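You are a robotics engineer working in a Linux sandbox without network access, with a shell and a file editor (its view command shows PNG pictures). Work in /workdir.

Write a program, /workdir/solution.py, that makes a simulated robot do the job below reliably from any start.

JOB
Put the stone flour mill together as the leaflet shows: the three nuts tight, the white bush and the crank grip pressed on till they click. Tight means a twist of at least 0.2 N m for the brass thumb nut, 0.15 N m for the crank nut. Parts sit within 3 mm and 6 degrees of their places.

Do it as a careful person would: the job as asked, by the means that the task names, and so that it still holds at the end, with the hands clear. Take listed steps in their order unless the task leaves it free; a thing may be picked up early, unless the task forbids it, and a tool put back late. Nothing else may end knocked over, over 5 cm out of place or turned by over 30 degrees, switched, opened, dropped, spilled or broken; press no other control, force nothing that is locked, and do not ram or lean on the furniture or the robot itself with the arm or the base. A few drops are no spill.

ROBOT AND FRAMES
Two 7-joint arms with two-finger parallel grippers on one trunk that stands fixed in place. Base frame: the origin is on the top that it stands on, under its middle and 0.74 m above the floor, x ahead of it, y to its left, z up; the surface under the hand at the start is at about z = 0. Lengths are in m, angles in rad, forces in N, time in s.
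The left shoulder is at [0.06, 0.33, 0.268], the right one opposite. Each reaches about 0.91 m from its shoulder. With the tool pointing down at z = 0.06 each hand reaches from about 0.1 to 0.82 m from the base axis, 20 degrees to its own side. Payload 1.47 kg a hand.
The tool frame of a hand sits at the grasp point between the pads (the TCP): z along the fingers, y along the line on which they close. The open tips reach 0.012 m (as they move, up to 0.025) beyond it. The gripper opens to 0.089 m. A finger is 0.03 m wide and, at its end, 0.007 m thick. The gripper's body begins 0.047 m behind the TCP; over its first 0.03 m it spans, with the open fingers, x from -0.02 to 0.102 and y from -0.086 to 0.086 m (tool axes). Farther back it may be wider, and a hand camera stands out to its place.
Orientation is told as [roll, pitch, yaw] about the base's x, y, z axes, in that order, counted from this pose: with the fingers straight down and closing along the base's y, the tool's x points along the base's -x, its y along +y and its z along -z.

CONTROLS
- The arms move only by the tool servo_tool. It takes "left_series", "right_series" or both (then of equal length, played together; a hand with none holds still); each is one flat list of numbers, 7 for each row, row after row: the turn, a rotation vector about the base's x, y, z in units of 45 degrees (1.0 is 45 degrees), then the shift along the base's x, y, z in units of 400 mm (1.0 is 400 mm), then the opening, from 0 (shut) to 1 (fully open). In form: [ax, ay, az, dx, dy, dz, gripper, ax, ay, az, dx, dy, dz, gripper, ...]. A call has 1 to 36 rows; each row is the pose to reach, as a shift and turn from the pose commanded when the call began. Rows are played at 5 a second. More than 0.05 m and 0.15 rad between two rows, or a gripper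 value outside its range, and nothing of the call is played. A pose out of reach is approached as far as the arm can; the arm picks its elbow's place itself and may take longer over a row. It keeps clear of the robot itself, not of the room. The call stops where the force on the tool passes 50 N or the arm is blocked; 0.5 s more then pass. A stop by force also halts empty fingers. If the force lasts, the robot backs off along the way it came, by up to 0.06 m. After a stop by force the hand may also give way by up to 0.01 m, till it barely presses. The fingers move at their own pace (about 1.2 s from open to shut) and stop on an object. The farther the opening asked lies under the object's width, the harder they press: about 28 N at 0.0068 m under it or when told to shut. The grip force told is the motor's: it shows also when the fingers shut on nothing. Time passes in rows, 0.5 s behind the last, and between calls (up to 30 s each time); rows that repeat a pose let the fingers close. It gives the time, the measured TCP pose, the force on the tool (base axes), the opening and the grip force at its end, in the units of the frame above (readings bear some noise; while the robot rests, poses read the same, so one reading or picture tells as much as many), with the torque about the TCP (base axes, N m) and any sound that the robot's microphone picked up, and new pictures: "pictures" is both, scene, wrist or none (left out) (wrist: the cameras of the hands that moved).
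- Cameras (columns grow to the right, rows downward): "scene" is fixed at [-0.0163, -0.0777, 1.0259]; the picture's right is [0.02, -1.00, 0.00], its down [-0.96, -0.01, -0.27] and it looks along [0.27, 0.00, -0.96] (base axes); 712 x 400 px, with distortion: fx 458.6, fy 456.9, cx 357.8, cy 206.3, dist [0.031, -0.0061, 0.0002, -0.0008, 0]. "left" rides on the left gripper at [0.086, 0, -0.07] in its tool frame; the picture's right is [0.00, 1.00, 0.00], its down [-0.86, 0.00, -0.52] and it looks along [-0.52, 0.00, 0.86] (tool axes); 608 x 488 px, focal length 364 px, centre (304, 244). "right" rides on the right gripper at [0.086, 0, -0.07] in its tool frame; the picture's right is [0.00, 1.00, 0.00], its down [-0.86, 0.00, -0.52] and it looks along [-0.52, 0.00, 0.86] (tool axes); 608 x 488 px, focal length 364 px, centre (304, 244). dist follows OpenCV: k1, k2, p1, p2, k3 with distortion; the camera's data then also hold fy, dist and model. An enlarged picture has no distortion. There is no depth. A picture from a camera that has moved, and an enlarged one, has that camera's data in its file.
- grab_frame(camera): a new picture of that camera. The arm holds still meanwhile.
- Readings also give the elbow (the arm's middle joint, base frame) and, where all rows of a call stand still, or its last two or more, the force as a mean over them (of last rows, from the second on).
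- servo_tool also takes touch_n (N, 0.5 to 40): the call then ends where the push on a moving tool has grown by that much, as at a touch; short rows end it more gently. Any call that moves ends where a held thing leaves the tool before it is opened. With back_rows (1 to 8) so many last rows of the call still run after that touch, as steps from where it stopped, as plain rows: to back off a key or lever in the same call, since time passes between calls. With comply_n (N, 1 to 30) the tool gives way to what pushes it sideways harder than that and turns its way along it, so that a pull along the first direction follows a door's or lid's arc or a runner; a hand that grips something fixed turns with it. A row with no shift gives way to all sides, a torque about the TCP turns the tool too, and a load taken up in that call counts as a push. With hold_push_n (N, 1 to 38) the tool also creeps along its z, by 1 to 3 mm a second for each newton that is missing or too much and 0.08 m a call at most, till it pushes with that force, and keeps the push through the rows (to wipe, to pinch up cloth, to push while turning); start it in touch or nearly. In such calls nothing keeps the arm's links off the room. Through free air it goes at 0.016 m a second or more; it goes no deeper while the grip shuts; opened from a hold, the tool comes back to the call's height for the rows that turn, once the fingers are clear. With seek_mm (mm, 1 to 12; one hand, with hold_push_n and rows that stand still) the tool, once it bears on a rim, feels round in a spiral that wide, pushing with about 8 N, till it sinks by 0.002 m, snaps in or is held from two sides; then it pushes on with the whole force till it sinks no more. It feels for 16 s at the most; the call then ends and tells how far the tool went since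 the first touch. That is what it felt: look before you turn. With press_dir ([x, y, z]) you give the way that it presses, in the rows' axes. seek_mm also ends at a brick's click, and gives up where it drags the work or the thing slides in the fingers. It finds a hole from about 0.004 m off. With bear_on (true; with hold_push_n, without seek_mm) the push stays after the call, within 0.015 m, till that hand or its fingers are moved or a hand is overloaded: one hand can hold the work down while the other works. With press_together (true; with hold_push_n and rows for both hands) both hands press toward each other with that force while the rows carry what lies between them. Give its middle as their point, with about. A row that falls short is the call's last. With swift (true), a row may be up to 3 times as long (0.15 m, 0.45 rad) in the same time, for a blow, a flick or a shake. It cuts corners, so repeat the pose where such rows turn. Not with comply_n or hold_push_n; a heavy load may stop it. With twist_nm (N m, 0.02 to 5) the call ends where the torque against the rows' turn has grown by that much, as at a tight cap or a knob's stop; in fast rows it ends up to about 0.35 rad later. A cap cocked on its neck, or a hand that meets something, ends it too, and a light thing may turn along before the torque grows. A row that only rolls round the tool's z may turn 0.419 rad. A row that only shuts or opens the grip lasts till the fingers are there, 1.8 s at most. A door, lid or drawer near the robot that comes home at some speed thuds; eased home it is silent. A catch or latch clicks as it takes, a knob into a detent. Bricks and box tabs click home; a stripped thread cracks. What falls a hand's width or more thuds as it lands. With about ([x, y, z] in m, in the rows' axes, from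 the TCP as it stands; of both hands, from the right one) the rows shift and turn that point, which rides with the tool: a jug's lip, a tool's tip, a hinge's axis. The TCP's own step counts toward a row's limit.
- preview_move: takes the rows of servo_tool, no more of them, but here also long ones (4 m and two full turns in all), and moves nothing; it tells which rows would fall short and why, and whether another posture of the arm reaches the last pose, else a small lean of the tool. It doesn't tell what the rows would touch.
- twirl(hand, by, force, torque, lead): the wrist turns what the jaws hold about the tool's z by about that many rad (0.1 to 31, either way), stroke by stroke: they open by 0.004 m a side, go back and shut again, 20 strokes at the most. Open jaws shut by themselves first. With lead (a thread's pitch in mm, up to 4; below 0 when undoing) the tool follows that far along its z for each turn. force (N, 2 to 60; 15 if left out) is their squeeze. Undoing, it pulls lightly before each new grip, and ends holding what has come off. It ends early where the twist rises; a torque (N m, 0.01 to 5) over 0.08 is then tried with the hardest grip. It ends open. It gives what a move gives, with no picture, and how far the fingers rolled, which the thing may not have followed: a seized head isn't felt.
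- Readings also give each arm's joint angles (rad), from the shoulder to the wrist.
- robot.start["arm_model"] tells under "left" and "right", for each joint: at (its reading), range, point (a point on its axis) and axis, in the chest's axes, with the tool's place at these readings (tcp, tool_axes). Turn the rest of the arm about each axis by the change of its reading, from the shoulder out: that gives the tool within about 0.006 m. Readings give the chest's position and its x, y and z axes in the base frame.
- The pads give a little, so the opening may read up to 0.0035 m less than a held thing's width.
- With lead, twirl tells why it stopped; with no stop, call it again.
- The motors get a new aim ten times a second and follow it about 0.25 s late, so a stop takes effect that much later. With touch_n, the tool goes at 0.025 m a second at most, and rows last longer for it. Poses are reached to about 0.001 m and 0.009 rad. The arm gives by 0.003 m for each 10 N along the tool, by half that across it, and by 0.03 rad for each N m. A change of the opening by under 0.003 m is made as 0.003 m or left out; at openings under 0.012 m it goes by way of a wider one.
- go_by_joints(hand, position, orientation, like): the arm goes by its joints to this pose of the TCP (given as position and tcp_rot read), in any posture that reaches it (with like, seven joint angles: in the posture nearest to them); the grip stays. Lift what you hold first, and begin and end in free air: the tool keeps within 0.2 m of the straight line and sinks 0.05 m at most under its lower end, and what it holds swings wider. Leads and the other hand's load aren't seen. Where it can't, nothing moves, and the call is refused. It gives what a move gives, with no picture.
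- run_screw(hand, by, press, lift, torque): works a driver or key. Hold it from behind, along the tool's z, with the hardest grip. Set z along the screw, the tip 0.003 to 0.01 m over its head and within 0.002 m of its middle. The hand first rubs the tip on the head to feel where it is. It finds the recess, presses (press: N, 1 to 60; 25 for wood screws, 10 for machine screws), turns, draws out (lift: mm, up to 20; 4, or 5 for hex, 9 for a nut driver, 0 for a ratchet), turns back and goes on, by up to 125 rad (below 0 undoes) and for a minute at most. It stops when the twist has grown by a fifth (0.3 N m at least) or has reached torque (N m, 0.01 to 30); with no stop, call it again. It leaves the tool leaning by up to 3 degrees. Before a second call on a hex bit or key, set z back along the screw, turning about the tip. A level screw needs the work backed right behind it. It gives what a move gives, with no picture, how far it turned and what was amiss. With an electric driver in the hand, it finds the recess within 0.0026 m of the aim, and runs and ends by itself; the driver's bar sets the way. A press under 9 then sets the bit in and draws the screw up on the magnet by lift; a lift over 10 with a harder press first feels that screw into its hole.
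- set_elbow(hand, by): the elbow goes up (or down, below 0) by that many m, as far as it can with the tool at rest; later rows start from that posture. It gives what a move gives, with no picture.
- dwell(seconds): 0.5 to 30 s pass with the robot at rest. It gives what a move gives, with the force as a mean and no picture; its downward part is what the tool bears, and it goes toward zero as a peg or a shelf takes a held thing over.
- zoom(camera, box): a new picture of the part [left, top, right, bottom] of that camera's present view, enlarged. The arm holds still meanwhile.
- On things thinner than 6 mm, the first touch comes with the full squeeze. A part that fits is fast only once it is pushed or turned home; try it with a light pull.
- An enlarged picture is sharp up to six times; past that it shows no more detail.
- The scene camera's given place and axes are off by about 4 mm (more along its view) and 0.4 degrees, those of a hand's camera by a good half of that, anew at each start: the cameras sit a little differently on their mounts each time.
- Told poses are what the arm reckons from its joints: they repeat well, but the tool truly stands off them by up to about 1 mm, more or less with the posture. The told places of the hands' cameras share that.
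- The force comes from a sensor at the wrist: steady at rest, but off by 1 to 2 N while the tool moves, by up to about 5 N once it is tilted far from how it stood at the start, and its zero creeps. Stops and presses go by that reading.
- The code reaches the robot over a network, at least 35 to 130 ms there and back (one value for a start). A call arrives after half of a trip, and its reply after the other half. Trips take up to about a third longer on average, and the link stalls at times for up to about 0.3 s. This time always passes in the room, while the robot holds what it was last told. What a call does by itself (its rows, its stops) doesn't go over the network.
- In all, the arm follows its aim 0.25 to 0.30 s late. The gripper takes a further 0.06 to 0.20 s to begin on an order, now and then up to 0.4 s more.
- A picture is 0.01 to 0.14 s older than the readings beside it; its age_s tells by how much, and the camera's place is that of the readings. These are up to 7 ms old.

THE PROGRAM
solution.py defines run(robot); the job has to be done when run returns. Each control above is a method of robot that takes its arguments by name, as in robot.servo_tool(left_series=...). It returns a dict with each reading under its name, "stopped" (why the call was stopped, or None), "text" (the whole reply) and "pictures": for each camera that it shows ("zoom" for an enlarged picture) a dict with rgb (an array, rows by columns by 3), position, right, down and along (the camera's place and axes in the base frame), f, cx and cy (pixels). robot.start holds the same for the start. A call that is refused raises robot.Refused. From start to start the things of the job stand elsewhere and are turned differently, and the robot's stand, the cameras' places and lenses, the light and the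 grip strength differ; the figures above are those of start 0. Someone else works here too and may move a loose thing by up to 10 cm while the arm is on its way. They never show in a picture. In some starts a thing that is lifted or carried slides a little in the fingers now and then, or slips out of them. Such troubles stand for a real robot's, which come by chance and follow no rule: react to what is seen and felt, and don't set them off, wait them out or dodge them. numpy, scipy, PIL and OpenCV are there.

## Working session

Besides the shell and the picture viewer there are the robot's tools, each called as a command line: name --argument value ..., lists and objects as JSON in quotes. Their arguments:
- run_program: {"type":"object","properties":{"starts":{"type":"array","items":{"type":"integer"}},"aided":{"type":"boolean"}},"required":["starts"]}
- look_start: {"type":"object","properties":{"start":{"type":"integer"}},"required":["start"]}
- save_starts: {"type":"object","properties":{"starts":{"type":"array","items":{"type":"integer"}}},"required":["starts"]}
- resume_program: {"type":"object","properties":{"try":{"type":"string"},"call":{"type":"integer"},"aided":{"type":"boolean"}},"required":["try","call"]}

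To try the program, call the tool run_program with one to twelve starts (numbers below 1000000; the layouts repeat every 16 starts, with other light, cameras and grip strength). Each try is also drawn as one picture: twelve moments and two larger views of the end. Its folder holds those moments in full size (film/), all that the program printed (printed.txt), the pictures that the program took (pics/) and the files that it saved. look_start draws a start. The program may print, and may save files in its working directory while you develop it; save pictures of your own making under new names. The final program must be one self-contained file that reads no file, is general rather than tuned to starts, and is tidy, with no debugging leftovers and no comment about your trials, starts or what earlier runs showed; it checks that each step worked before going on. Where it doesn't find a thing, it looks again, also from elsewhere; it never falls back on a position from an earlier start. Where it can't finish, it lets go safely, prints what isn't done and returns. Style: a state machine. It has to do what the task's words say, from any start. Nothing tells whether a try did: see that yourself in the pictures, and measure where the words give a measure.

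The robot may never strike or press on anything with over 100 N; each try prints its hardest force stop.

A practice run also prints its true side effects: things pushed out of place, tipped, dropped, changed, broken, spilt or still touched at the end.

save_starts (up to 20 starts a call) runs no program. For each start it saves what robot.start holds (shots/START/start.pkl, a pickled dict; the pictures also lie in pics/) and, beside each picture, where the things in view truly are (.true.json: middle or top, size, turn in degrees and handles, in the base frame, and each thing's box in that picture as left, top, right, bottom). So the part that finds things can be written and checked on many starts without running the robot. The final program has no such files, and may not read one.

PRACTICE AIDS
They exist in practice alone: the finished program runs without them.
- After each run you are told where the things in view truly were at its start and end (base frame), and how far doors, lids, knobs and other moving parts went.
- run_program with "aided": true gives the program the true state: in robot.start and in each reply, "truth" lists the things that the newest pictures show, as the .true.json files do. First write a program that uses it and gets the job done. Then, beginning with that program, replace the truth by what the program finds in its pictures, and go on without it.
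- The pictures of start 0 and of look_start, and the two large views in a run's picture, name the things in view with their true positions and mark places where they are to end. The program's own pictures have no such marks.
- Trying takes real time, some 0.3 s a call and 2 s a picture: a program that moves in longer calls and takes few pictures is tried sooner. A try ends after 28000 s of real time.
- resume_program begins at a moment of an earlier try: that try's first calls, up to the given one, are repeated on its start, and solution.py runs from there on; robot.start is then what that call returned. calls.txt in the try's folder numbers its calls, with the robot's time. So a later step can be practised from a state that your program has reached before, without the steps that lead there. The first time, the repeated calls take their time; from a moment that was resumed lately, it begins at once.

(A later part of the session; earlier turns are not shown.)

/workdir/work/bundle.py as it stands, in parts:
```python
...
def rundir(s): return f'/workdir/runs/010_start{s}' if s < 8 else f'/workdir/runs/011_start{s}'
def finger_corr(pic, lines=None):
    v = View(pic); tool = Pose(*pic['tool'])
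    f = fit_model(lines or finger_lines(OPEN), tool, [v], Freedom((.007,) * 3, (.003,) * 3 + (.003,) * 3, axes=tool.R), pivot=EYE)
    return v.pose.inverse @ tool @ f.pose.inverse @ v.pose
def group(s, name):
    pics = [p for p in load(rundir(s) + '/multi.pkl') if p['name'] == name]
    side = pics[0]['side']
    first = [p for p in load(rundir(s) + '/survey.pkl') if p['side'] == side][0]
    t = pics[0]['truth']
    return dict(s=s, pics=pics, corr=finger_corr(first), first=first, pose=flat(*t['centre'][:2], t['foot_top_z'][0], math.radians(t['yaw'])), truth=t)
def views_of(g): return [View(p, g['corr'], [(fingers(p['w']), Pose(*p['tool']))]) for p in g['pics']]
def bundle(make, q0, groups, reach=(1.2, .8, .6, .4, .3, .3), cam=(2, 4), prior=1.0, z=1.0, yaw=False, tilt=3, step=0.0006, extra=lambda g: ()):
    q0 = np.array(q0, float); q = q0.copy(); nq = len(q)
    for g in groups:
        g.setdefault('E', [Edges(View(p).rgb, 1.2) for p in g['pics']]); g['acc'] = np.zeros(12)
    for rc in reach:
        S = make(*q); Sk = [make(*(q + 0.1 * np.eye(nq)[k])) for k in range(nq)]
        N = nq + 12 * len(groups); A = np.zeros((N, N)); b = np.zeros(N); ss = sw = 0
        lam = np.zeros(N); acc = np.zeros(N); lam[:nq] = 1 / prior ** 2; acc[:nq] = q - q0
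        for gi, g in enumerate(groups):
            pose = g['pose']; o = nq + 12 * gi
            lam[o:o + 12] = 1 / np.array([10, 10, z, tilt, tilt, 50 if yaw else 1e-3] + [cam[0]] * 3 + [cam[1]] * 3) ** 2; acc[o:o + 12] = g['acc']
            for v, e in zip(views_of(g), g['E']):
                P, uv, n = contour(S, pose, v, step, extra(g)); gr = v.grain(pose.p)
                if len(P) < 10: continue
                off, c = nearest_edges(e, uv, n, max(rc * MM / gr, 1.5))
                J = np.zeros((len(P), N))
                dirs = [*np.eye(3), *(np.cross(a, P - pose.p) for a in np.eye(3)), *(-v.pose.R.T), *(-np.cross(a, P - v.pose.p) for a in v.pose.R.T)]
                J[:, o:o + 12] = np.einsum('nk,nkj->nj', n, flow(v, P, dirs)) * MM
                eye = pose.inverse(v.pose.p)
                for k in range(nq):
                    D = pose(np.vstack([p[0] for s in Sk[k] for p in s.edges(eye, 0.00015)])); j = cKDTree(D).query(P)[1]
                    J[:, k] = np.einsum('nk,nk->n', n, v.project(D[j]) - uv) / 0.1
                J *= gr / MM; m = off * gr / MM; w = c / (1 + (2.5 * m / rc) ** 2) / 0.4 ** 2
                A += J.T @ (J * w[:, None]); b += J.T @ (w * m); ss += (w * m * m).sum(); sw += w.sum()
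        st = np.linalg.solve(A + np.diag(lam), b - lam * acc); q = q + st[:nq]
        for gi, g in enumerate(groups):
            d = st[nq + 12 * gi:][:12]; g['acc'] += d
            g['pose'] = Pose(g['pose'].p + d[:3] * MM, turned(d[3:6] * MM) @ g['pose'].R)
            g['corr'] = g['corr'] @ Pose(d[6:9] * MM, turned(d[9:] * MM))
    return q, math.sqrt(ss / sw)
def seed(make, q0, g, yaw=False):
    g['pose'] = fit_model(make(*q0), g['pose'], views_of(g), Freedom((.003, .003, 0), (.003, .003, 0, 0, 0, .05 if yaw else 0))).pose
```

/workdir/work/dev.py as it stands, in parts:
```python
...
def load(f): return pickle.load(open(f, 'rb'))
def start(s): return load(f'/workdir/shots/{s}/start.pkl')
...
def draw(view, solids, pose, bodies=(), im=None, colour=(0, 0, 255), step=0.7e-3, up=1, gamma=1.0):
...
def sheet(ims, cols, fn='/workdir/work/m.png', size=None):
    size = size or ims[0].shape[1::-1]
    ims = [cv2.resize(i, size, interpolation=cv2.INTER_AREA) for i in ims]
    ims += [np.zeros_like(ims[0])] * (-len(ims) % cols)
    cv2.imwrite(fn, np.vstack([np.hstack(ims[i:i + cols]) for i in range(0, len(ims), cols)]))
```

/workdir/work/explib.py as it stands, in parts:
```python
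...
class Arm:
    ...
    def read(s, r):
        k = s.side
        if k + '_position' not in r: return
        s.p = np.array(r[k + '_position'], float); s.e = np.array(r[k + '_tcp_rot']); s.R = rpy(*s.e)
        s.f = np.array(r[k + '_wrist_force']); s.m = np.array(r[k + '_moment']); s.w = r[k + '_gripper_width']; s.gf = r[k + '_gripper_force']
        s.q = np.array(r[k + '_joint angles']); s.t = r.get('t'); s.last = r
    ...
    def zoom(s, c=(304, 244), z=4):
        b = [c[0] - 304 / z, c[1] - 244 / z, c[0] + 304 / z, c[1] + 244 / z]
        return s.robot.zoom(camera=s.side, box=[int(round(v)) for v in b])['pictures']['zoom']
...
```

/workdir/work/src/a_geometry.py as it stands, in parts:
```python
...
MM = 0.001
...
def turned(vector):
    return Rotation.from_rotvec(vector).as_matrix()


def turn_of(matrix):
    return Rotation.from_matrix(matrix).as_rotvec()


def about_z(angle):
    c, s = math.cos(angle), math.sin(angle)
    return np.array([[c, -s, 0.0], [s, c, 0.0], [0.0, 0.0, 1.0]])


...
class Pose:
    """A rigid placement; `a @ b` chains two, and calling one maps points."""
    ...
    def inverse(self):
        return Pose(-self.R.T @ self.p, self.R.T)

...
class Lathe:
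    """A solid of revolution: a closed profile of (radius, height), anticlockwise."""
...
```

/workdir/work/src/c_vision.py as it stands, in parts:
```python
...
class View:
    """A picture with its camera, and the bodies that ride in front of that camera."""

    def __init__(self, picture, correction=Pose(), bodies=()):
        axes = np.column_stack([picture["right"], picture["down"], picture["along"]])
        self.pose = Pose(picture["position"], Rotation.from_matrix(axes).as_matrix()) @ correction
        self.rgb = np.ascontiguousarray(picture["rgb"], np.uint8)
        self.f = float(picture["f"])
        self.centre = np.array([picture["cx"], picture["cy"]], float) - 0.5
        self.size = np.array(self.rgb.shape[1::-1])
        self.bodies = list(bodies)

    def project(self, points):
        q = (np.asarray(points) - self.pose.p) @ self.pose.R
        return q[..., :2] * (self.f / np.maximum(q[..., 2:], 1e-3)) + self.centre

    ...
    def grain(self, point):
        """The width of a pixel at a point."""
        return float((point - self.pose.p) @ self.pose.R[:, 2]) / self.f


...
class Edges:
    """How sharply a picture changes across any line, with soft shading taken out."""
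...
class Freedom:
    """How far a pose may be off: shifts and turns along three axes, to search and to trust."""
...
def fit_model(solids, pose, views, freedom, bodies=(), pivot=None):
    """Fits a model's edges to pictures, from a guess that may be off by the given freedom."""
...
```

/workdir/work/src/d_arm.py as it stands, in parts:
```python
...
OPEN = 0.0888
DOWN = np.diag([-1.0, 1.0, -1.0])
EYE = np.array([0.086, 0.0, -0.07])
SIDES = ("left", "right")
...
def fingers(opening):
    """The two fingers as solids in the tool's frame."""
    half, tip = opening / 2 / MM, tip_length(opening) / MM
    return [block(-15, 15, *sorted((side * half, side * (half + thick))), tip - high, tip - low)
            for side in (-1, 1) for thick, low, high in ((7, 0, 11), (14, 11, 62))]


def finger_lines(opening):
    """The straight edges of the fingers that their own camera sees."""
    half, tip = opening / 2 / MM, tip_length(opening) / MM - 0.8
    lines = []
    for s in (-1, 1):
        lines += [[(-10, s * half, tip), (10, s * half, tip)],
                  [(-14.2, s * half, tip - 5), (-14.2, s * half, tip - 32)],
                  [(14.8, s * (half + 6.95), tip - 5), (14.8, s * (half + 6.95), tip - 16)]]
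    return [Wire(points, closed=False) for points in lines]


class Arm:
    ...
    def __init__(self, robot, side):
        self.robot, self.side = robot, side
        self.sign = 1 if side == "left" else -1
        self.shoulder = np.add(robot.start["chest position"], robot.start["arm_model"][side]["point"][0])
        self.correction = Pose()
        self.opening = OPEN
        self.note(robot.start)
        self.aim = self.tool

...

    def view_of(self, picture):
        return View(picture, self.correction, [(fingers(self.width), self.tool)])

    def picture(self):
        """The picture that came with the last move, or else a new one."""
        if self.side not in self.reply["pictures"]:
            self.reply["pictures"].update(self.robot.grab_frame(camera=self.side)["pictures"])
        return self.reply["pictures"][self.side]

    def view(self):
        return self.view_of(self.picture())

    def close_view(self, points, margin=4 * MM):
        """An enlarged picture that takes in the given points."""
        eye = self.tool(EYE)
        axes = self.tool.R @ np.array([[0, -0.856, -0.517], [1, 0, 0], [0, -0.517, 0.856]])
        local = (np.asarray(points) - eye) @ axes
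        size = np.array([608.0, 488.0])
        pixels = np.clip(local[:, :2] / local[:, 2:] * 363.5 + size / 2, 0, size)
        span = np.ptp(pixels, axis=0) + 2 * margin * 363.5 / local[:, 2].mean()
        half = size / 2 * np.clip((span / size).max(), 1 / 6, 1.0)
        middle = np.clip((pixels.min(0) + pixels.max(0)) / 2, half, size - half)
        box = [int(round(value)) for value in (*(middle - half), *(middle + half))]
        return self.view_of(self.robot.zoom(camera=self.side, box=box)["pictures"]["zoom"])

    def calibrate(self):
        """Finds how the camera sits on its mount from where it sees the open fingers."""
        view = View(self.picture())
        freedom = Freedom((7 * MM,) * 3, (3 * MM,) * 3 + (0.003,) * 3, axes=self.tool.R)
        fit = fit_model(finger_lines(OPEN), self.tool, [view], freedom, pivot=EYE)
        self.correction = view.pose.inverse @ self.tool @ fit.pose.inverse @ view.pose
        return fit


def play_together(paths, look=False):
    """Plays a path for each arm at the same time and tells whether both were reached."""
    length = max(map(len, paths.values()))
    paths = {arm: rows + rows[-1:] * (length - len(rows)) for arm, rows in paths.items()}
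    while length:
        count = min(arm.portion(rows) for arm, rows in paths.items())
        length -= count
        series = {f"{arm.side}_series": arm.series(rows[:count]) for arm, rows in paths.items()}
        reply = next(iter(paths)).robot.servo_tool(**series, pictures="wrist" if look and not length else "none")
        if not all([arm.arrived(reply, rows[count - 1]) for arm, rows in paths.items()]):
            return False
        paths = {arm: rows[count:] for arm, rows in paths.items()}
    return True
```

View /workdir/work/m.png

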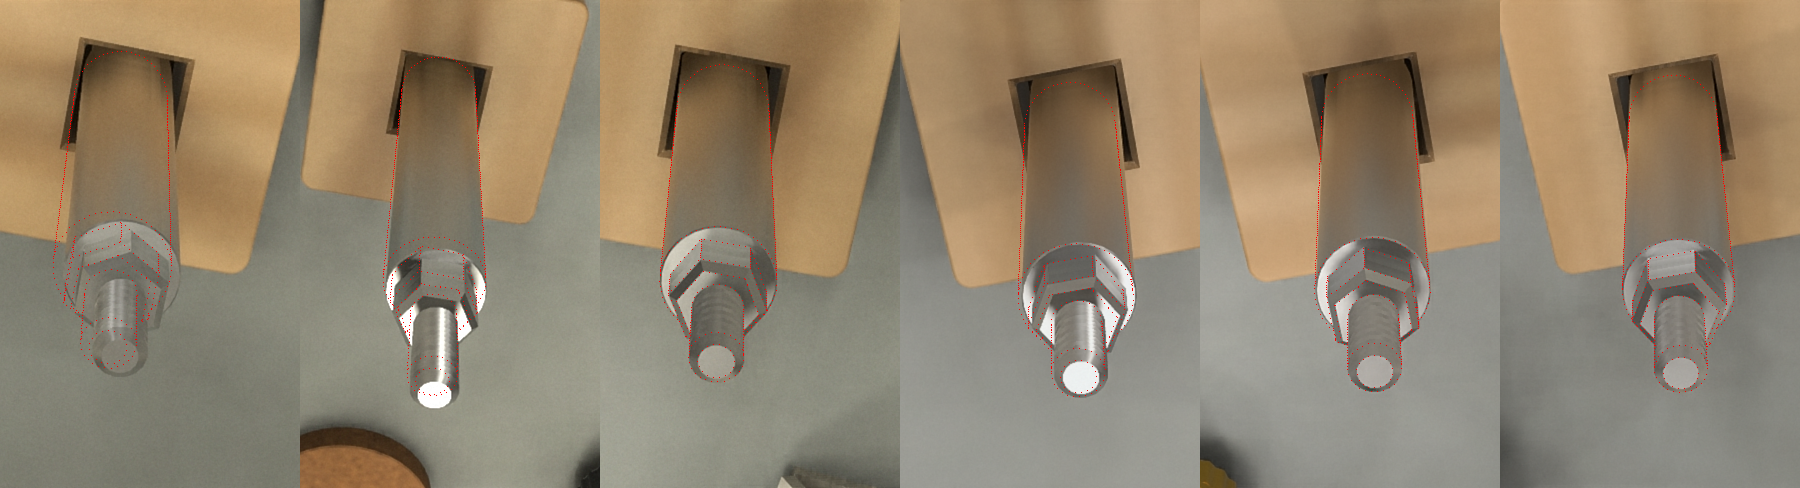

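```bash
cd /workdir/work; cat > t8.py <<'E'
from bundle import *
ims=[]
for s in range(16):
    for side in SIDES:
        P=[p for p in load(rundir(s)+'/survey.pkl') if p['side']==side]
        out=[]
        for p in P:
            c=finger_corr(p); tool=Pose(*p['tool']); v0,v1=View(p),View(p,c)
            D=tool.inverse@v1.pose@v0.pose.inverse@tool
            out.append((D((0,0,.01))-(0,0,.01))*1000)
        out=np.array(out); print(s,side[0],np.median(out,0).round(2),'dev',np.abs(out-np.median(out,0)).max(1).round(2))
        if (s,side) in ((10,'left'),(12,'right')):
            p=P[0]; ims.append(draw(View(p,finger_corr(p)),finger_lines(OPEN),Pose(*p['tool']),gamma=.5,up=3,step=.001)[880:])
sheet(ims,1)
E
python3 t8.py
```

```text
0 l [2.28 0.6  0.98] dev [2.   0.33 0.45 0.17 0.23 0.17]
0 r [-0.85 -0.17 -0.44] dev [0.24 0.12 0.5  0.6  0.63 0.37]
1 l [-2.17 -0.15  3.47] dev [1.55 0.17 0.12 0.8  0.11 0.19]
1 r [ 3.95  1.46 -4.84] dev [1.03 0.9  0.17 0.3  0.29 0.42]
2 l [-2.99 -0.83  3.44] dev [1.45 1.38 0.01 0.43 0.2  0.07]
2 r [ 1.91  2.05 -0.49] dev [0.53 0.39 0.49 0.31 0.16 0.5 ]
3 l [-0.9   3.62  3.73] dev [0.92 0.25 0.53 0.94 0.73 0.51]
3 r [-2.73 -0.13  1.66] dev [1.67 0.51 1.11 0.11 0.43 0.32]
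4 l [-3.09  0.93  2.63] dev [1.17 0.53 0.75 0.64 0.53 0.75]
4 r [ 1.03 -0.98  0.53] dev [0.62 0.74 0.54 0.35 0.35 0.67]
5 l [-3.18 -2.88  4.06] dev [1.84 0.25 0.87 0.39 0.72 0.48]
5 r [ 0.63 -1.43  4.56] dev [0.5  0.38 0.21 0.2  0.57 0.29]
6 l [ 0.92 -0.35  2.11] dev [1.38 0.56 0.14 0.97 0.24 0.28]
6 r [-0.28 -2.11  1.65] dev [0.38 0.62 0.53 0.62 0.49 0.4 ]
7 l [-0.05 -2.23  2.25] dev [0.76 0.16 0.27 0.14 0.25 0.14]
7 r [ 0.69 -1.76  1.99] dev [0.76 0.31 0.27 0.58 0.21 0.38]
8 l [-0.1   1.23 -3.42] dev [1.3  0.83 0.1  0.16 0.37 0.23]
8 r [-1.37 -1.64  0.99] dev [0.9  0.21 0.5  0.79 0.52 0.49]
9 l [ 0.   -1.24 -0.94] dev [2.2  0.22 0.2  0.17 0.21 0.11]
9 r [-2.14  0.72  3.76] dev [0.3  0.58 0.26 0.2  0.31 0.18]
10 l [-4.57  1.47  3.25] dev [1.8  0.27 0.06 0.74 0.09 0.21]
10 r [ 0.47 -0.1   1.02] dev [0.75 0.57 0.12 0.08 0.19 0.79]
11 l [ 2.32 -0.9  -0.26] dev [1.09 1.22 0.38 0.71 0.15 0.2 ]
11 r [1.39 0.53 3.02] dev [0.56 0.7  0.37 0.27 0.16 0.2 ]
12 l [2.16 0.54 1.08] dev [0.92 0.21 0.07 0.87 0.07 0.15]
12 r [-3.84  0.93  4.24] dev [0.22 0.5  0.43 1.44 0.06 0.16]
13 l [-0.09 -0.09 -1.59] dev [1.68 0.15 0.81 0.25 0.09 0.32]
13 r [-0.91 -1.66 -6.11] dev [0.51 0.24 0.12 0.42 0.42 0.27]
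14 l [-3.19  1.72  2.85] dev [0.56 1.12 0.62 0.77 0.62 0.48]
14 r [ 4.52 -1.   -4.05] dev [1.41 0.09 0.83 0.82 0.21 0.46]
15 l [0.58 1.1  2.25] dev [0.95 0.1  0.32 0.21 0.39 0.11]
15 r [-2.15 -3.05  0.55] dev [0.15 0.28 0.56 0.29 0.75 0.23]
```

View /workdir/work/m.png

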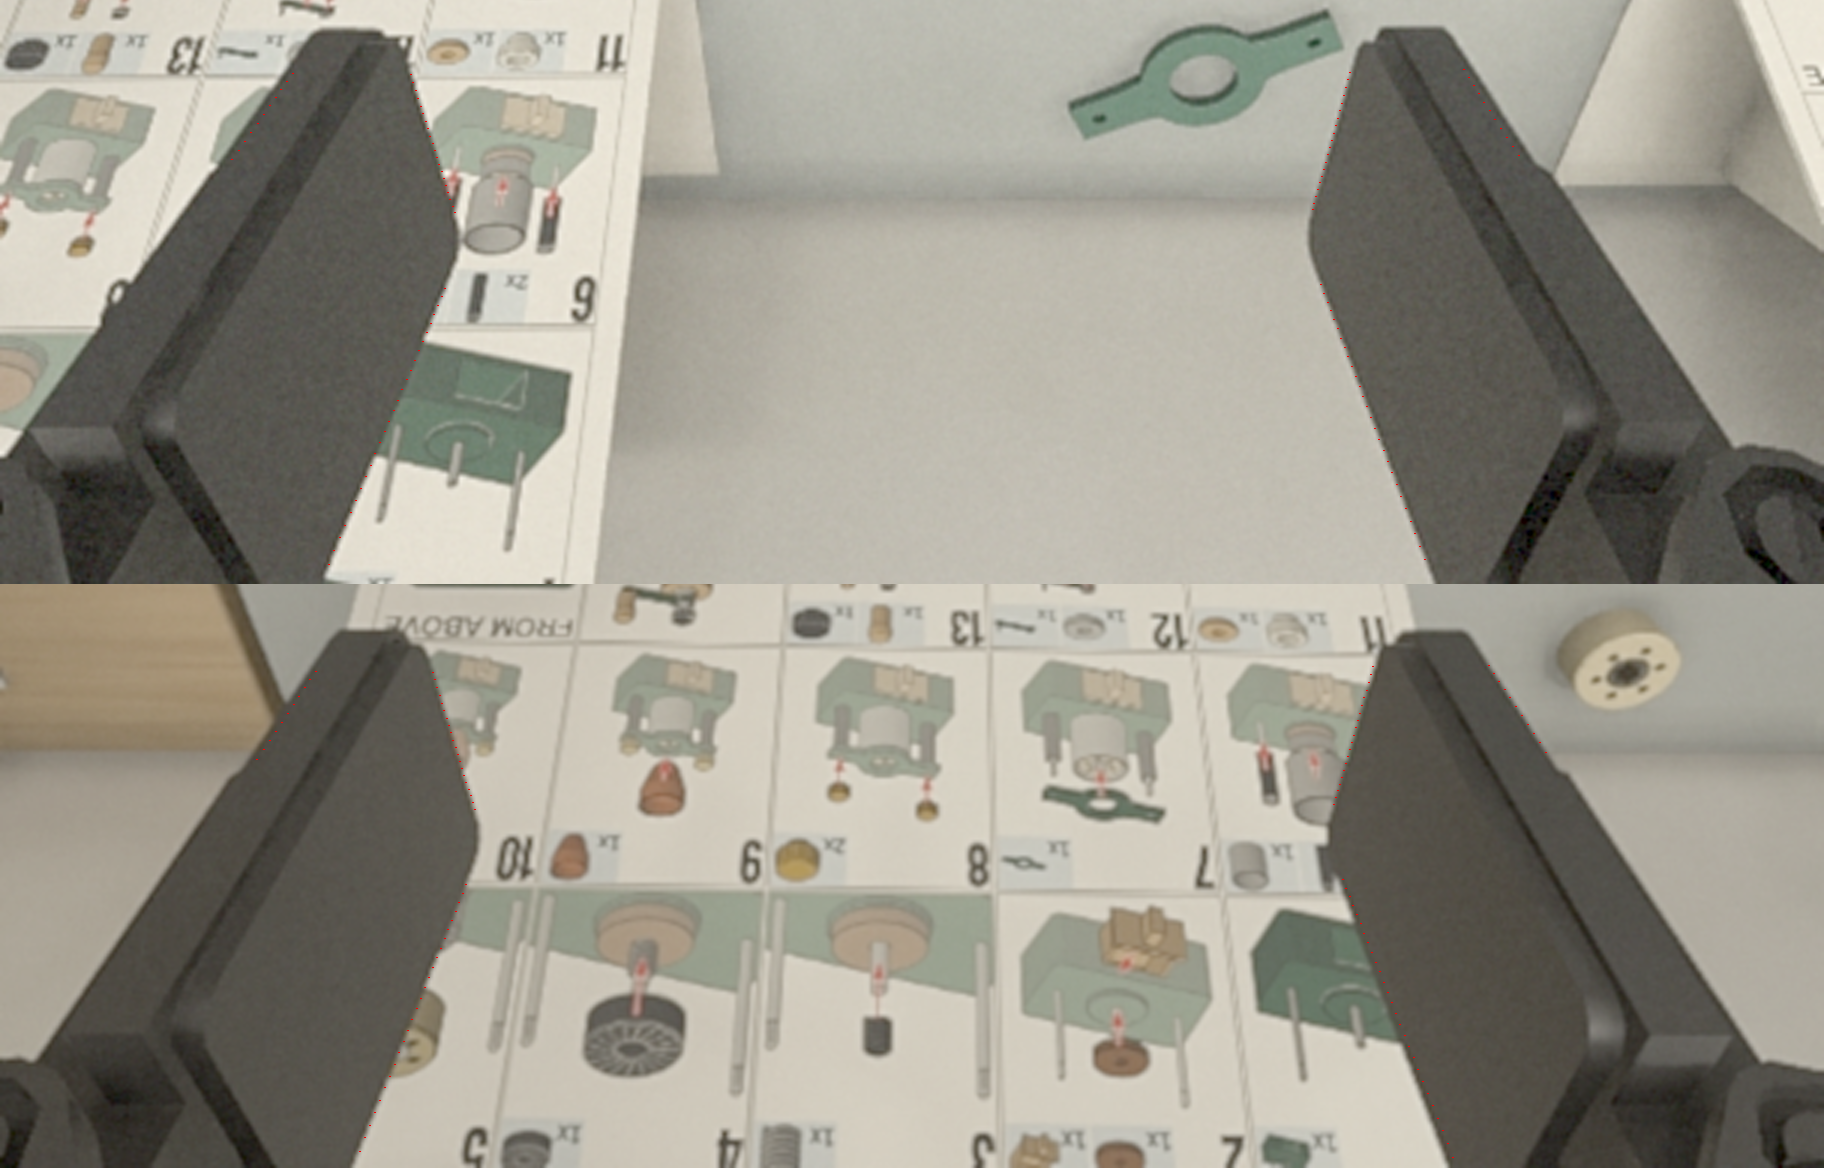

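```bash
cd /workdir/work; cat > t8.py <<'E'
from bundle import *
NOM=np.array([[0,-0.8557,-0.5174],[1,0,0],[0,-0.5174,0.8557]])
for s in (0,9,10,12):
    for side in SIDES[:1]:
        P=[p for p in load(rundir(s)+'/survey.pkl') if p['side']==side]
        for p in P:
            c=finger_corr(p); tool=Pose(*p['tool']); v0,v1=View(p),View(p,c)
            m0,m1=tool.inverse@v0.pose,tool.inverse@v1.pose
            print(s,side[0],'told',m0.p*1000,turn_of(m0.R@NOM.T)*1000,'fit',m1.p*1000,turn_of(m1.R@NOM.T)*1000,p['w'],p['age_s'])
E
python3 t8.py
```

```text
0 l told [ 86.5   1.  -69.8] [-0.828 -0.171 -0.509] fit [ 86.804   1.341 -68.866] [-0.514 -0.456 -1.614] 0.0888 0.027
0 l told [ 84.523   0.678 -70.004] [ 0.794 -1.495  0.059] fit [ 86.83    1.486 -68.77 ] [ 0.46  -1.299 -1.107] 0.0888 0.037
0 l told [ 84.062   1.225 -69.95 ] [ 0.742 -0.535 -0.76 ] fit [ 86.798   1.486 -68.848] [ 0.706 -0.561 -1.193] 0.0888 0.034
0 l told [ 84.535   1.001 -69.703] [-0.745 -0.614 -0.189] fit [ 86.785   1.351 -68.811] [-0.179 -0.705 -1.678] 0.0888 0.041
0 l told [ 84.738   0.7   -69.714] [ 0.082 -1.269 -0.217] fit [ 86.835   1.413 -68.837] [ 0.02  -0.989 -1.468] 0.0888 0.035
0 l told [ 84.396   0.691 -69.944] [-0.103  0.145 -0.684] fit [ 86.75    1.349 -68.884] [-0.357  0.042 -1.708] 0.0888 0.038
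9 l told [ 86.968   0.974 -69.513] [ 0.256 -0.862 -0.096] fit [ 84.797  -0.204 -70.688] [-0.113 -1.201  0.049] 0.0888 0.032
9 l told [ 84.504   0.762 -69.645] [-0.497  0.847 -0.214] fit [ 84.667  -0.242 -70.732] [-0.289  0.164 -0.223] 0.0888 0.024
9 l told [ 84.693   1.06  -69.851] [-0.483 -0.408 -1.708] fit [ 84.753  -0.384 -70.718] [-1.365 -1.069 -0.862] 0.0888 0.038
9 l told [ 84.474   1.05  -69.825] [-0.389  0.415 -0.854] fit [ 84.683  -0.294 -70.685] [-0.629  0.009 -0.544] 0.0888 0.039
9 l told [ 84.892   0.989 -69.787] [-0.376 -0.038 -0.361] fit [ 84.706  -0.234 -70.729] [-0.084 -0.273 -0.402] 0.0888 0.037
9 l told [ 84.631   0.911 -69.978] [-0.247  0.81  -1.063] fit [ 84.694  -0.344 -70.745] [-0.674  0.027 -0.797] 0.0888 0.027
10 l told [ 87.    0.1 -69.4] [0.295 1.389 0.246] fit [ 80.662   2.706 -66.209] [-3.203  1.018  1.139] 0.0888 0.03
10 l told [ 85.554   1.32  -69.626] [ 0.912  0.025 -0.39 ] fit [ 80.706   2.661 -66.148] [-2.977  0.143  0.714] 0.0888 0.042
10 l told [ 85.187   1.42  -69.453] [-0.173  1.319  0.269] fit [ 80.706   2.609 -66.204] [-2.93   0.615  0.256] 0.0888 0.045
10 l told [ 85.342   1.615 -69.379] [ 0.508 -0.323  0.274] fit [ 80.744   2.948 -65.41 ] [-7.462 -0.241  5.268] 0.0888 0.049
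10 l told [ 85.229   1.359 -69.518] [-1.134  1.073 -0.124] fit [ 80.688   2.545 -66.214] [-3.67   0.943 -0.119] 0.0888 0.035
10 l told [ 85.172   1.55  -69.446] [-0.364  1.114  0.096] fit [ 80.702   2.62  -66.216] [-3.3    0.766  0.554] 0.0888 0.042
12 l told [ 84.7    -0.115 -69.6  ] [-0.931 -0.03   0.917] fit [ 87.747  -0.411 -68.747] [-0.265  0.302  0.915] 0.0888 0.026
12 l told [ 85.719  -0.711 -69.779] [-0.659  0.027  1.922] fit [ 87.731  -0.423 -68.729] [-0.043  0.129  0.823] 0.0888 0.017
12 l told [ 85.455  -1.019 -69.891] [-0.965  0.613  1.573] fit [ 87.701  -0.456 -68.775] [0.228 0.375 0.135] 0.0888 0.045
12 l told [ 85.546  -1.049 -69.86 ] [0.616 0.104 0.506] fit [ 86.821  -0.565 -68.741] [-4.021  0.361  4.678] 0.0888 0.037
12 l told [ 85.638  -1.102 -69.825] [-0.786 -0.817  0.543] fit [ 87.819  -0.559 -68.681] [-0.718 -0.819 -0.005] 0.0888 0.035
12 l told [ 85.664  -0.963 -69.605] [ 0.669 -0.603  1.556] fit [ 87.796  -0.379 -68.678] [ 0.308 -0.636  0.981] 0.0888 0.043
```

```bash
cd /workdir/work
python3 - <<'E'
p='src/c_vision.py'
s=open(p).read()
s=s.replace('''    def __init__(self, picture, correction=Pose(), bodies=()):
        axes = np.column_stack([picture["right"], picture["down"], picture["along"]])
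        self.pose = Pose(picture["position"], Rotation.from_matrix(axes).as_matrix()) @ correction
''','''    def __init__(self, picture, pose, bodies=()):
        self.pose = pose
''')
open(p,'w').write(s)
p='src/d_arm.py'
s=open(p).read()
s=s.replace('EYE = np.array([0.086, 0.0, -0.07])','MOUNT = Pose((0.0855, 0.0, -0.0695), turned((0.0, -0.5436, 0.0)) @ about_z(math.pi / 2))')
s=s.replace("self.correction = Pose()","self.mount = MOUNT")
i=s.index("    def view_of(self"); j=s.index("def play_together")
s=s[:i]+'''    def view_of(self, picture):
        return View(picture, self.tool @ self.mount, [(fingers(self.width), self.tool)])

    def picture(self):
        """The picture that came with the last move, or else a new one."""
        if self.side not in self.reply["pictures"]:
            self.reply["pictures"].update(self.robot.grab_frame(camera=self.side)["pictures"])
        return self.reply["pictures"][self.side]

    def view(self):
        return self.view_of(self.picture())

    def close_view(self, points, margin=4 * MM):
        """An enlarged picture that takes in the given points."""
        whole = self.view_of(self.robot.start["pictures"][self.side])
        size = whole.size.astype(float)
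        pixels = np.clip(whole.project(points), 0, size)
        span = np.ptp(pixels, axis=0) + 2 * margin / whole.grain(np.mean(points, axis=0))
        half = size / 2 * np.clip((span / size).max(), 1 / 6, 1.0)
        middle = np.clip((pixels.min(0) + pixels.max(0)) / 2, half, size - half)
        box = [int(round(value)) for value in (*(middle - half), *(middle + half))]
        return self.view_of(self.robot.zoom(camera=self.side, box=box)["pictures"]["zoom"])


def camera_mount(pictures):
    """How a camera sits on its hand, from where its pictures show the open fingers."""
    freedom = Freedom((8 * MM,) * 3, (5 * MM,) * 3 + (0.003,) * 3)
    mounts = [fit_model(finger_lines(OPEN), Pose(), [View(picture, MOUNT)], freedom, pivot=MOUNT.p).pose.inverse
              for picture in pictures]
    shift = np.median([mount.p for mount in mounts], axis=0)
    return min(mounts, key=lambda mount: np.linalg.norm(mount.p - shift)) @ MOUNT
'''
open(p,'w').write(s)
p='bundle.py'
s=open(p).read()
i=s.index("def finger_corr"); j=s.index("def group")
s=s[:i]+'''def mount_of(s, side): return camera_mount([p for p in load(rundir(s) + '/survey.pkl') if p['side'] == side])
'''+s[j:]
s=s.replace("corr=finger_corr(first)","corr=mount_of(s, side)").replace("View(p, g['corr'], [","View(p, Pose(*p['tool']) @ g['corr'], [").replace("Edges(View(p).rgb, 1.2)","Edges(p['rgb'], 1.2)")
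open(p,'w').write(s)
E
cat > t4.py <<'E'
from bundle import *
print(MOUNT.R)
make = lambda R, H, c, r, ci, zf: [Lathe([(r, 0), (26, 0), (26, zf), (R, zf), (R, H - c), (R - c, H), (r + ci, H), (r, H - ci)])]
q0 = [29.6, 14, 1, 9.4, 1, 5.4]
G = [group(s, 'hopper lid') for s in (8, 9, 10, 12, 13, 14, 15)]
print([turn_of((Pose(*p['tool'])@MOUNT).R.T@np.column_stack([p['right'],p['down'],p['along']]))*1000 for p in G[0]['pics'][:3]])
C0 = [g['corr'] for g in G]
for g in G: seed(make, q0, g)
print(bundle(make, q0, G))
for g, c0 in zip(G, C0):
    D = g['corr'] @ c0.inverse
    print(g['s'], g['pics'][0]['side'], 'pose-truth', (g['pose'].p - (*g['truth']['centre'][:2], 0)) * 1000, 'tilt', g['acc'][3:5], 'shift@pads', (D((0, 0, .01)) - (0, 0, .01)) * 1000, 'rot', turn_of(D.R) * 1000, 'low', round(min(p['tool'][0][2] for p in g['pics']), 3))
M=np.array([[*m.p*1000,*turn_of(m.R@MOUNT.R.T)*1000] for m in (mount_of(s,k) for s in range(16) for k in SIDES)]); print(M.mean(0),M.std(0))
E
python3 t4.py
```

```text
[[ 0.    -0.856 -0.517]
 [ 1.     0.     0.   ]
 [ 0.    -0.517  0.856]]
[array([-1.5  , -0.586,  0.577]), array([-1.525, -1.559,  0.602]), array([ 0.545, -2.041,  1.101])]
(array([29.762, 13.872,  0.823,  9.43 ,  0.88 ,  6.027]), 0.12692021283273508)
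8 left pose-truth [-1.006  0.214  0.063] tilt [3.395 3.493] shift@pads [ 0.592  0.117 -0.852] rot [ 0.076 -1.263  0.137] low 0.149
9 left pose-truth [ 0.428  0.129 -0.084] tilt [-4.945 -1.16 ] shift@pads [-0.171  0.342 -0.294] rot [ 1.969  2.093 -1.247] low 0.15
10 right pose-truth [-0.357  0.094 -0.216] tilt [ 4.628 -1.812] shift@pads [ 0.142  0.247 -0.777] rot [2.043 0.846 0.645] low 0.126
12 right pose-truth [-0.256  0.239 -0.163] tilt [ 2.86  -7.965] shift@pads [ 0.108 -0.063 -0.658] rot [-0.857  1.205 -0.901] low 0.084
13 left pose-truth [-0.001  0.381 -0.342] tilt [ 0.197 -0.753] shift@pads [ 0.374  0.157 -0.076] rot [ 1.305 -1.906  0.96 ] low 0.15
14 right pose-truth [ 0.193 -0.121  0.103] tilt [0.651 0.754] shift@pads [-0.293  0.114  0.26 ] rot [0.056 2.143 0.26 ] low 0.085
15 right pose-truth [ 0.069 -0.651  0.055] tilt [2.658 4.123] shift@pads [ 0.312  0.123 -0.762] rot [ 1.254 -2.11  -0.387] low 0.085
[ 85.226  -0.101 -68.581  -0.197   0.056   0.073] [2.202 1.6   2.584 2.598 0.825 2.251]
```

```bash
cd /workdir/work; sed -i 's|tip_length(opening) / MM - 0.8|tip_length(opening) / MM - 1.25|; s|(-14.2, s|(-14, s|g; s|(14.8, s|(15, s|g' src/d_arm.py
cat > t9.py <<'E'
from dev import *
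cl = load('/workdir/runs/005_start0/closeups.pkl')
ims=[(255*(cl[n,p]['rgb'][:,60:548,::-1]/255.)**0.7).astype(np.uint8) for n,p in (('grip',0.0),('grip',0.543),('spring',0.0),('spring',0.543),('nut',0.0),('cnut',0.0),('bush',0.0),('washer',0.0),('hopper',0.0),('runner',0.0))]
sheet(ims,5,size=(390,390))
for n in ('006_start12','006_start14'):
    d=load(f'/workdir/runs/{n}/side.pkl'); print(type(d), list(d) if isinstance(d,dict) else len(d))
E
python3 t9.py
```

```text
<class 'dict'> ['base', 'hopper', 'grip', 'cnut', 'shaft', 'nut', 'lid', 'bush', 'drawer', 'spring', 'runner', 'bed']
<class 'dict'> ['base', 'hopper', 'drawer', 'nut', 'lid', 'crank', 'bush', 'shaft']
```

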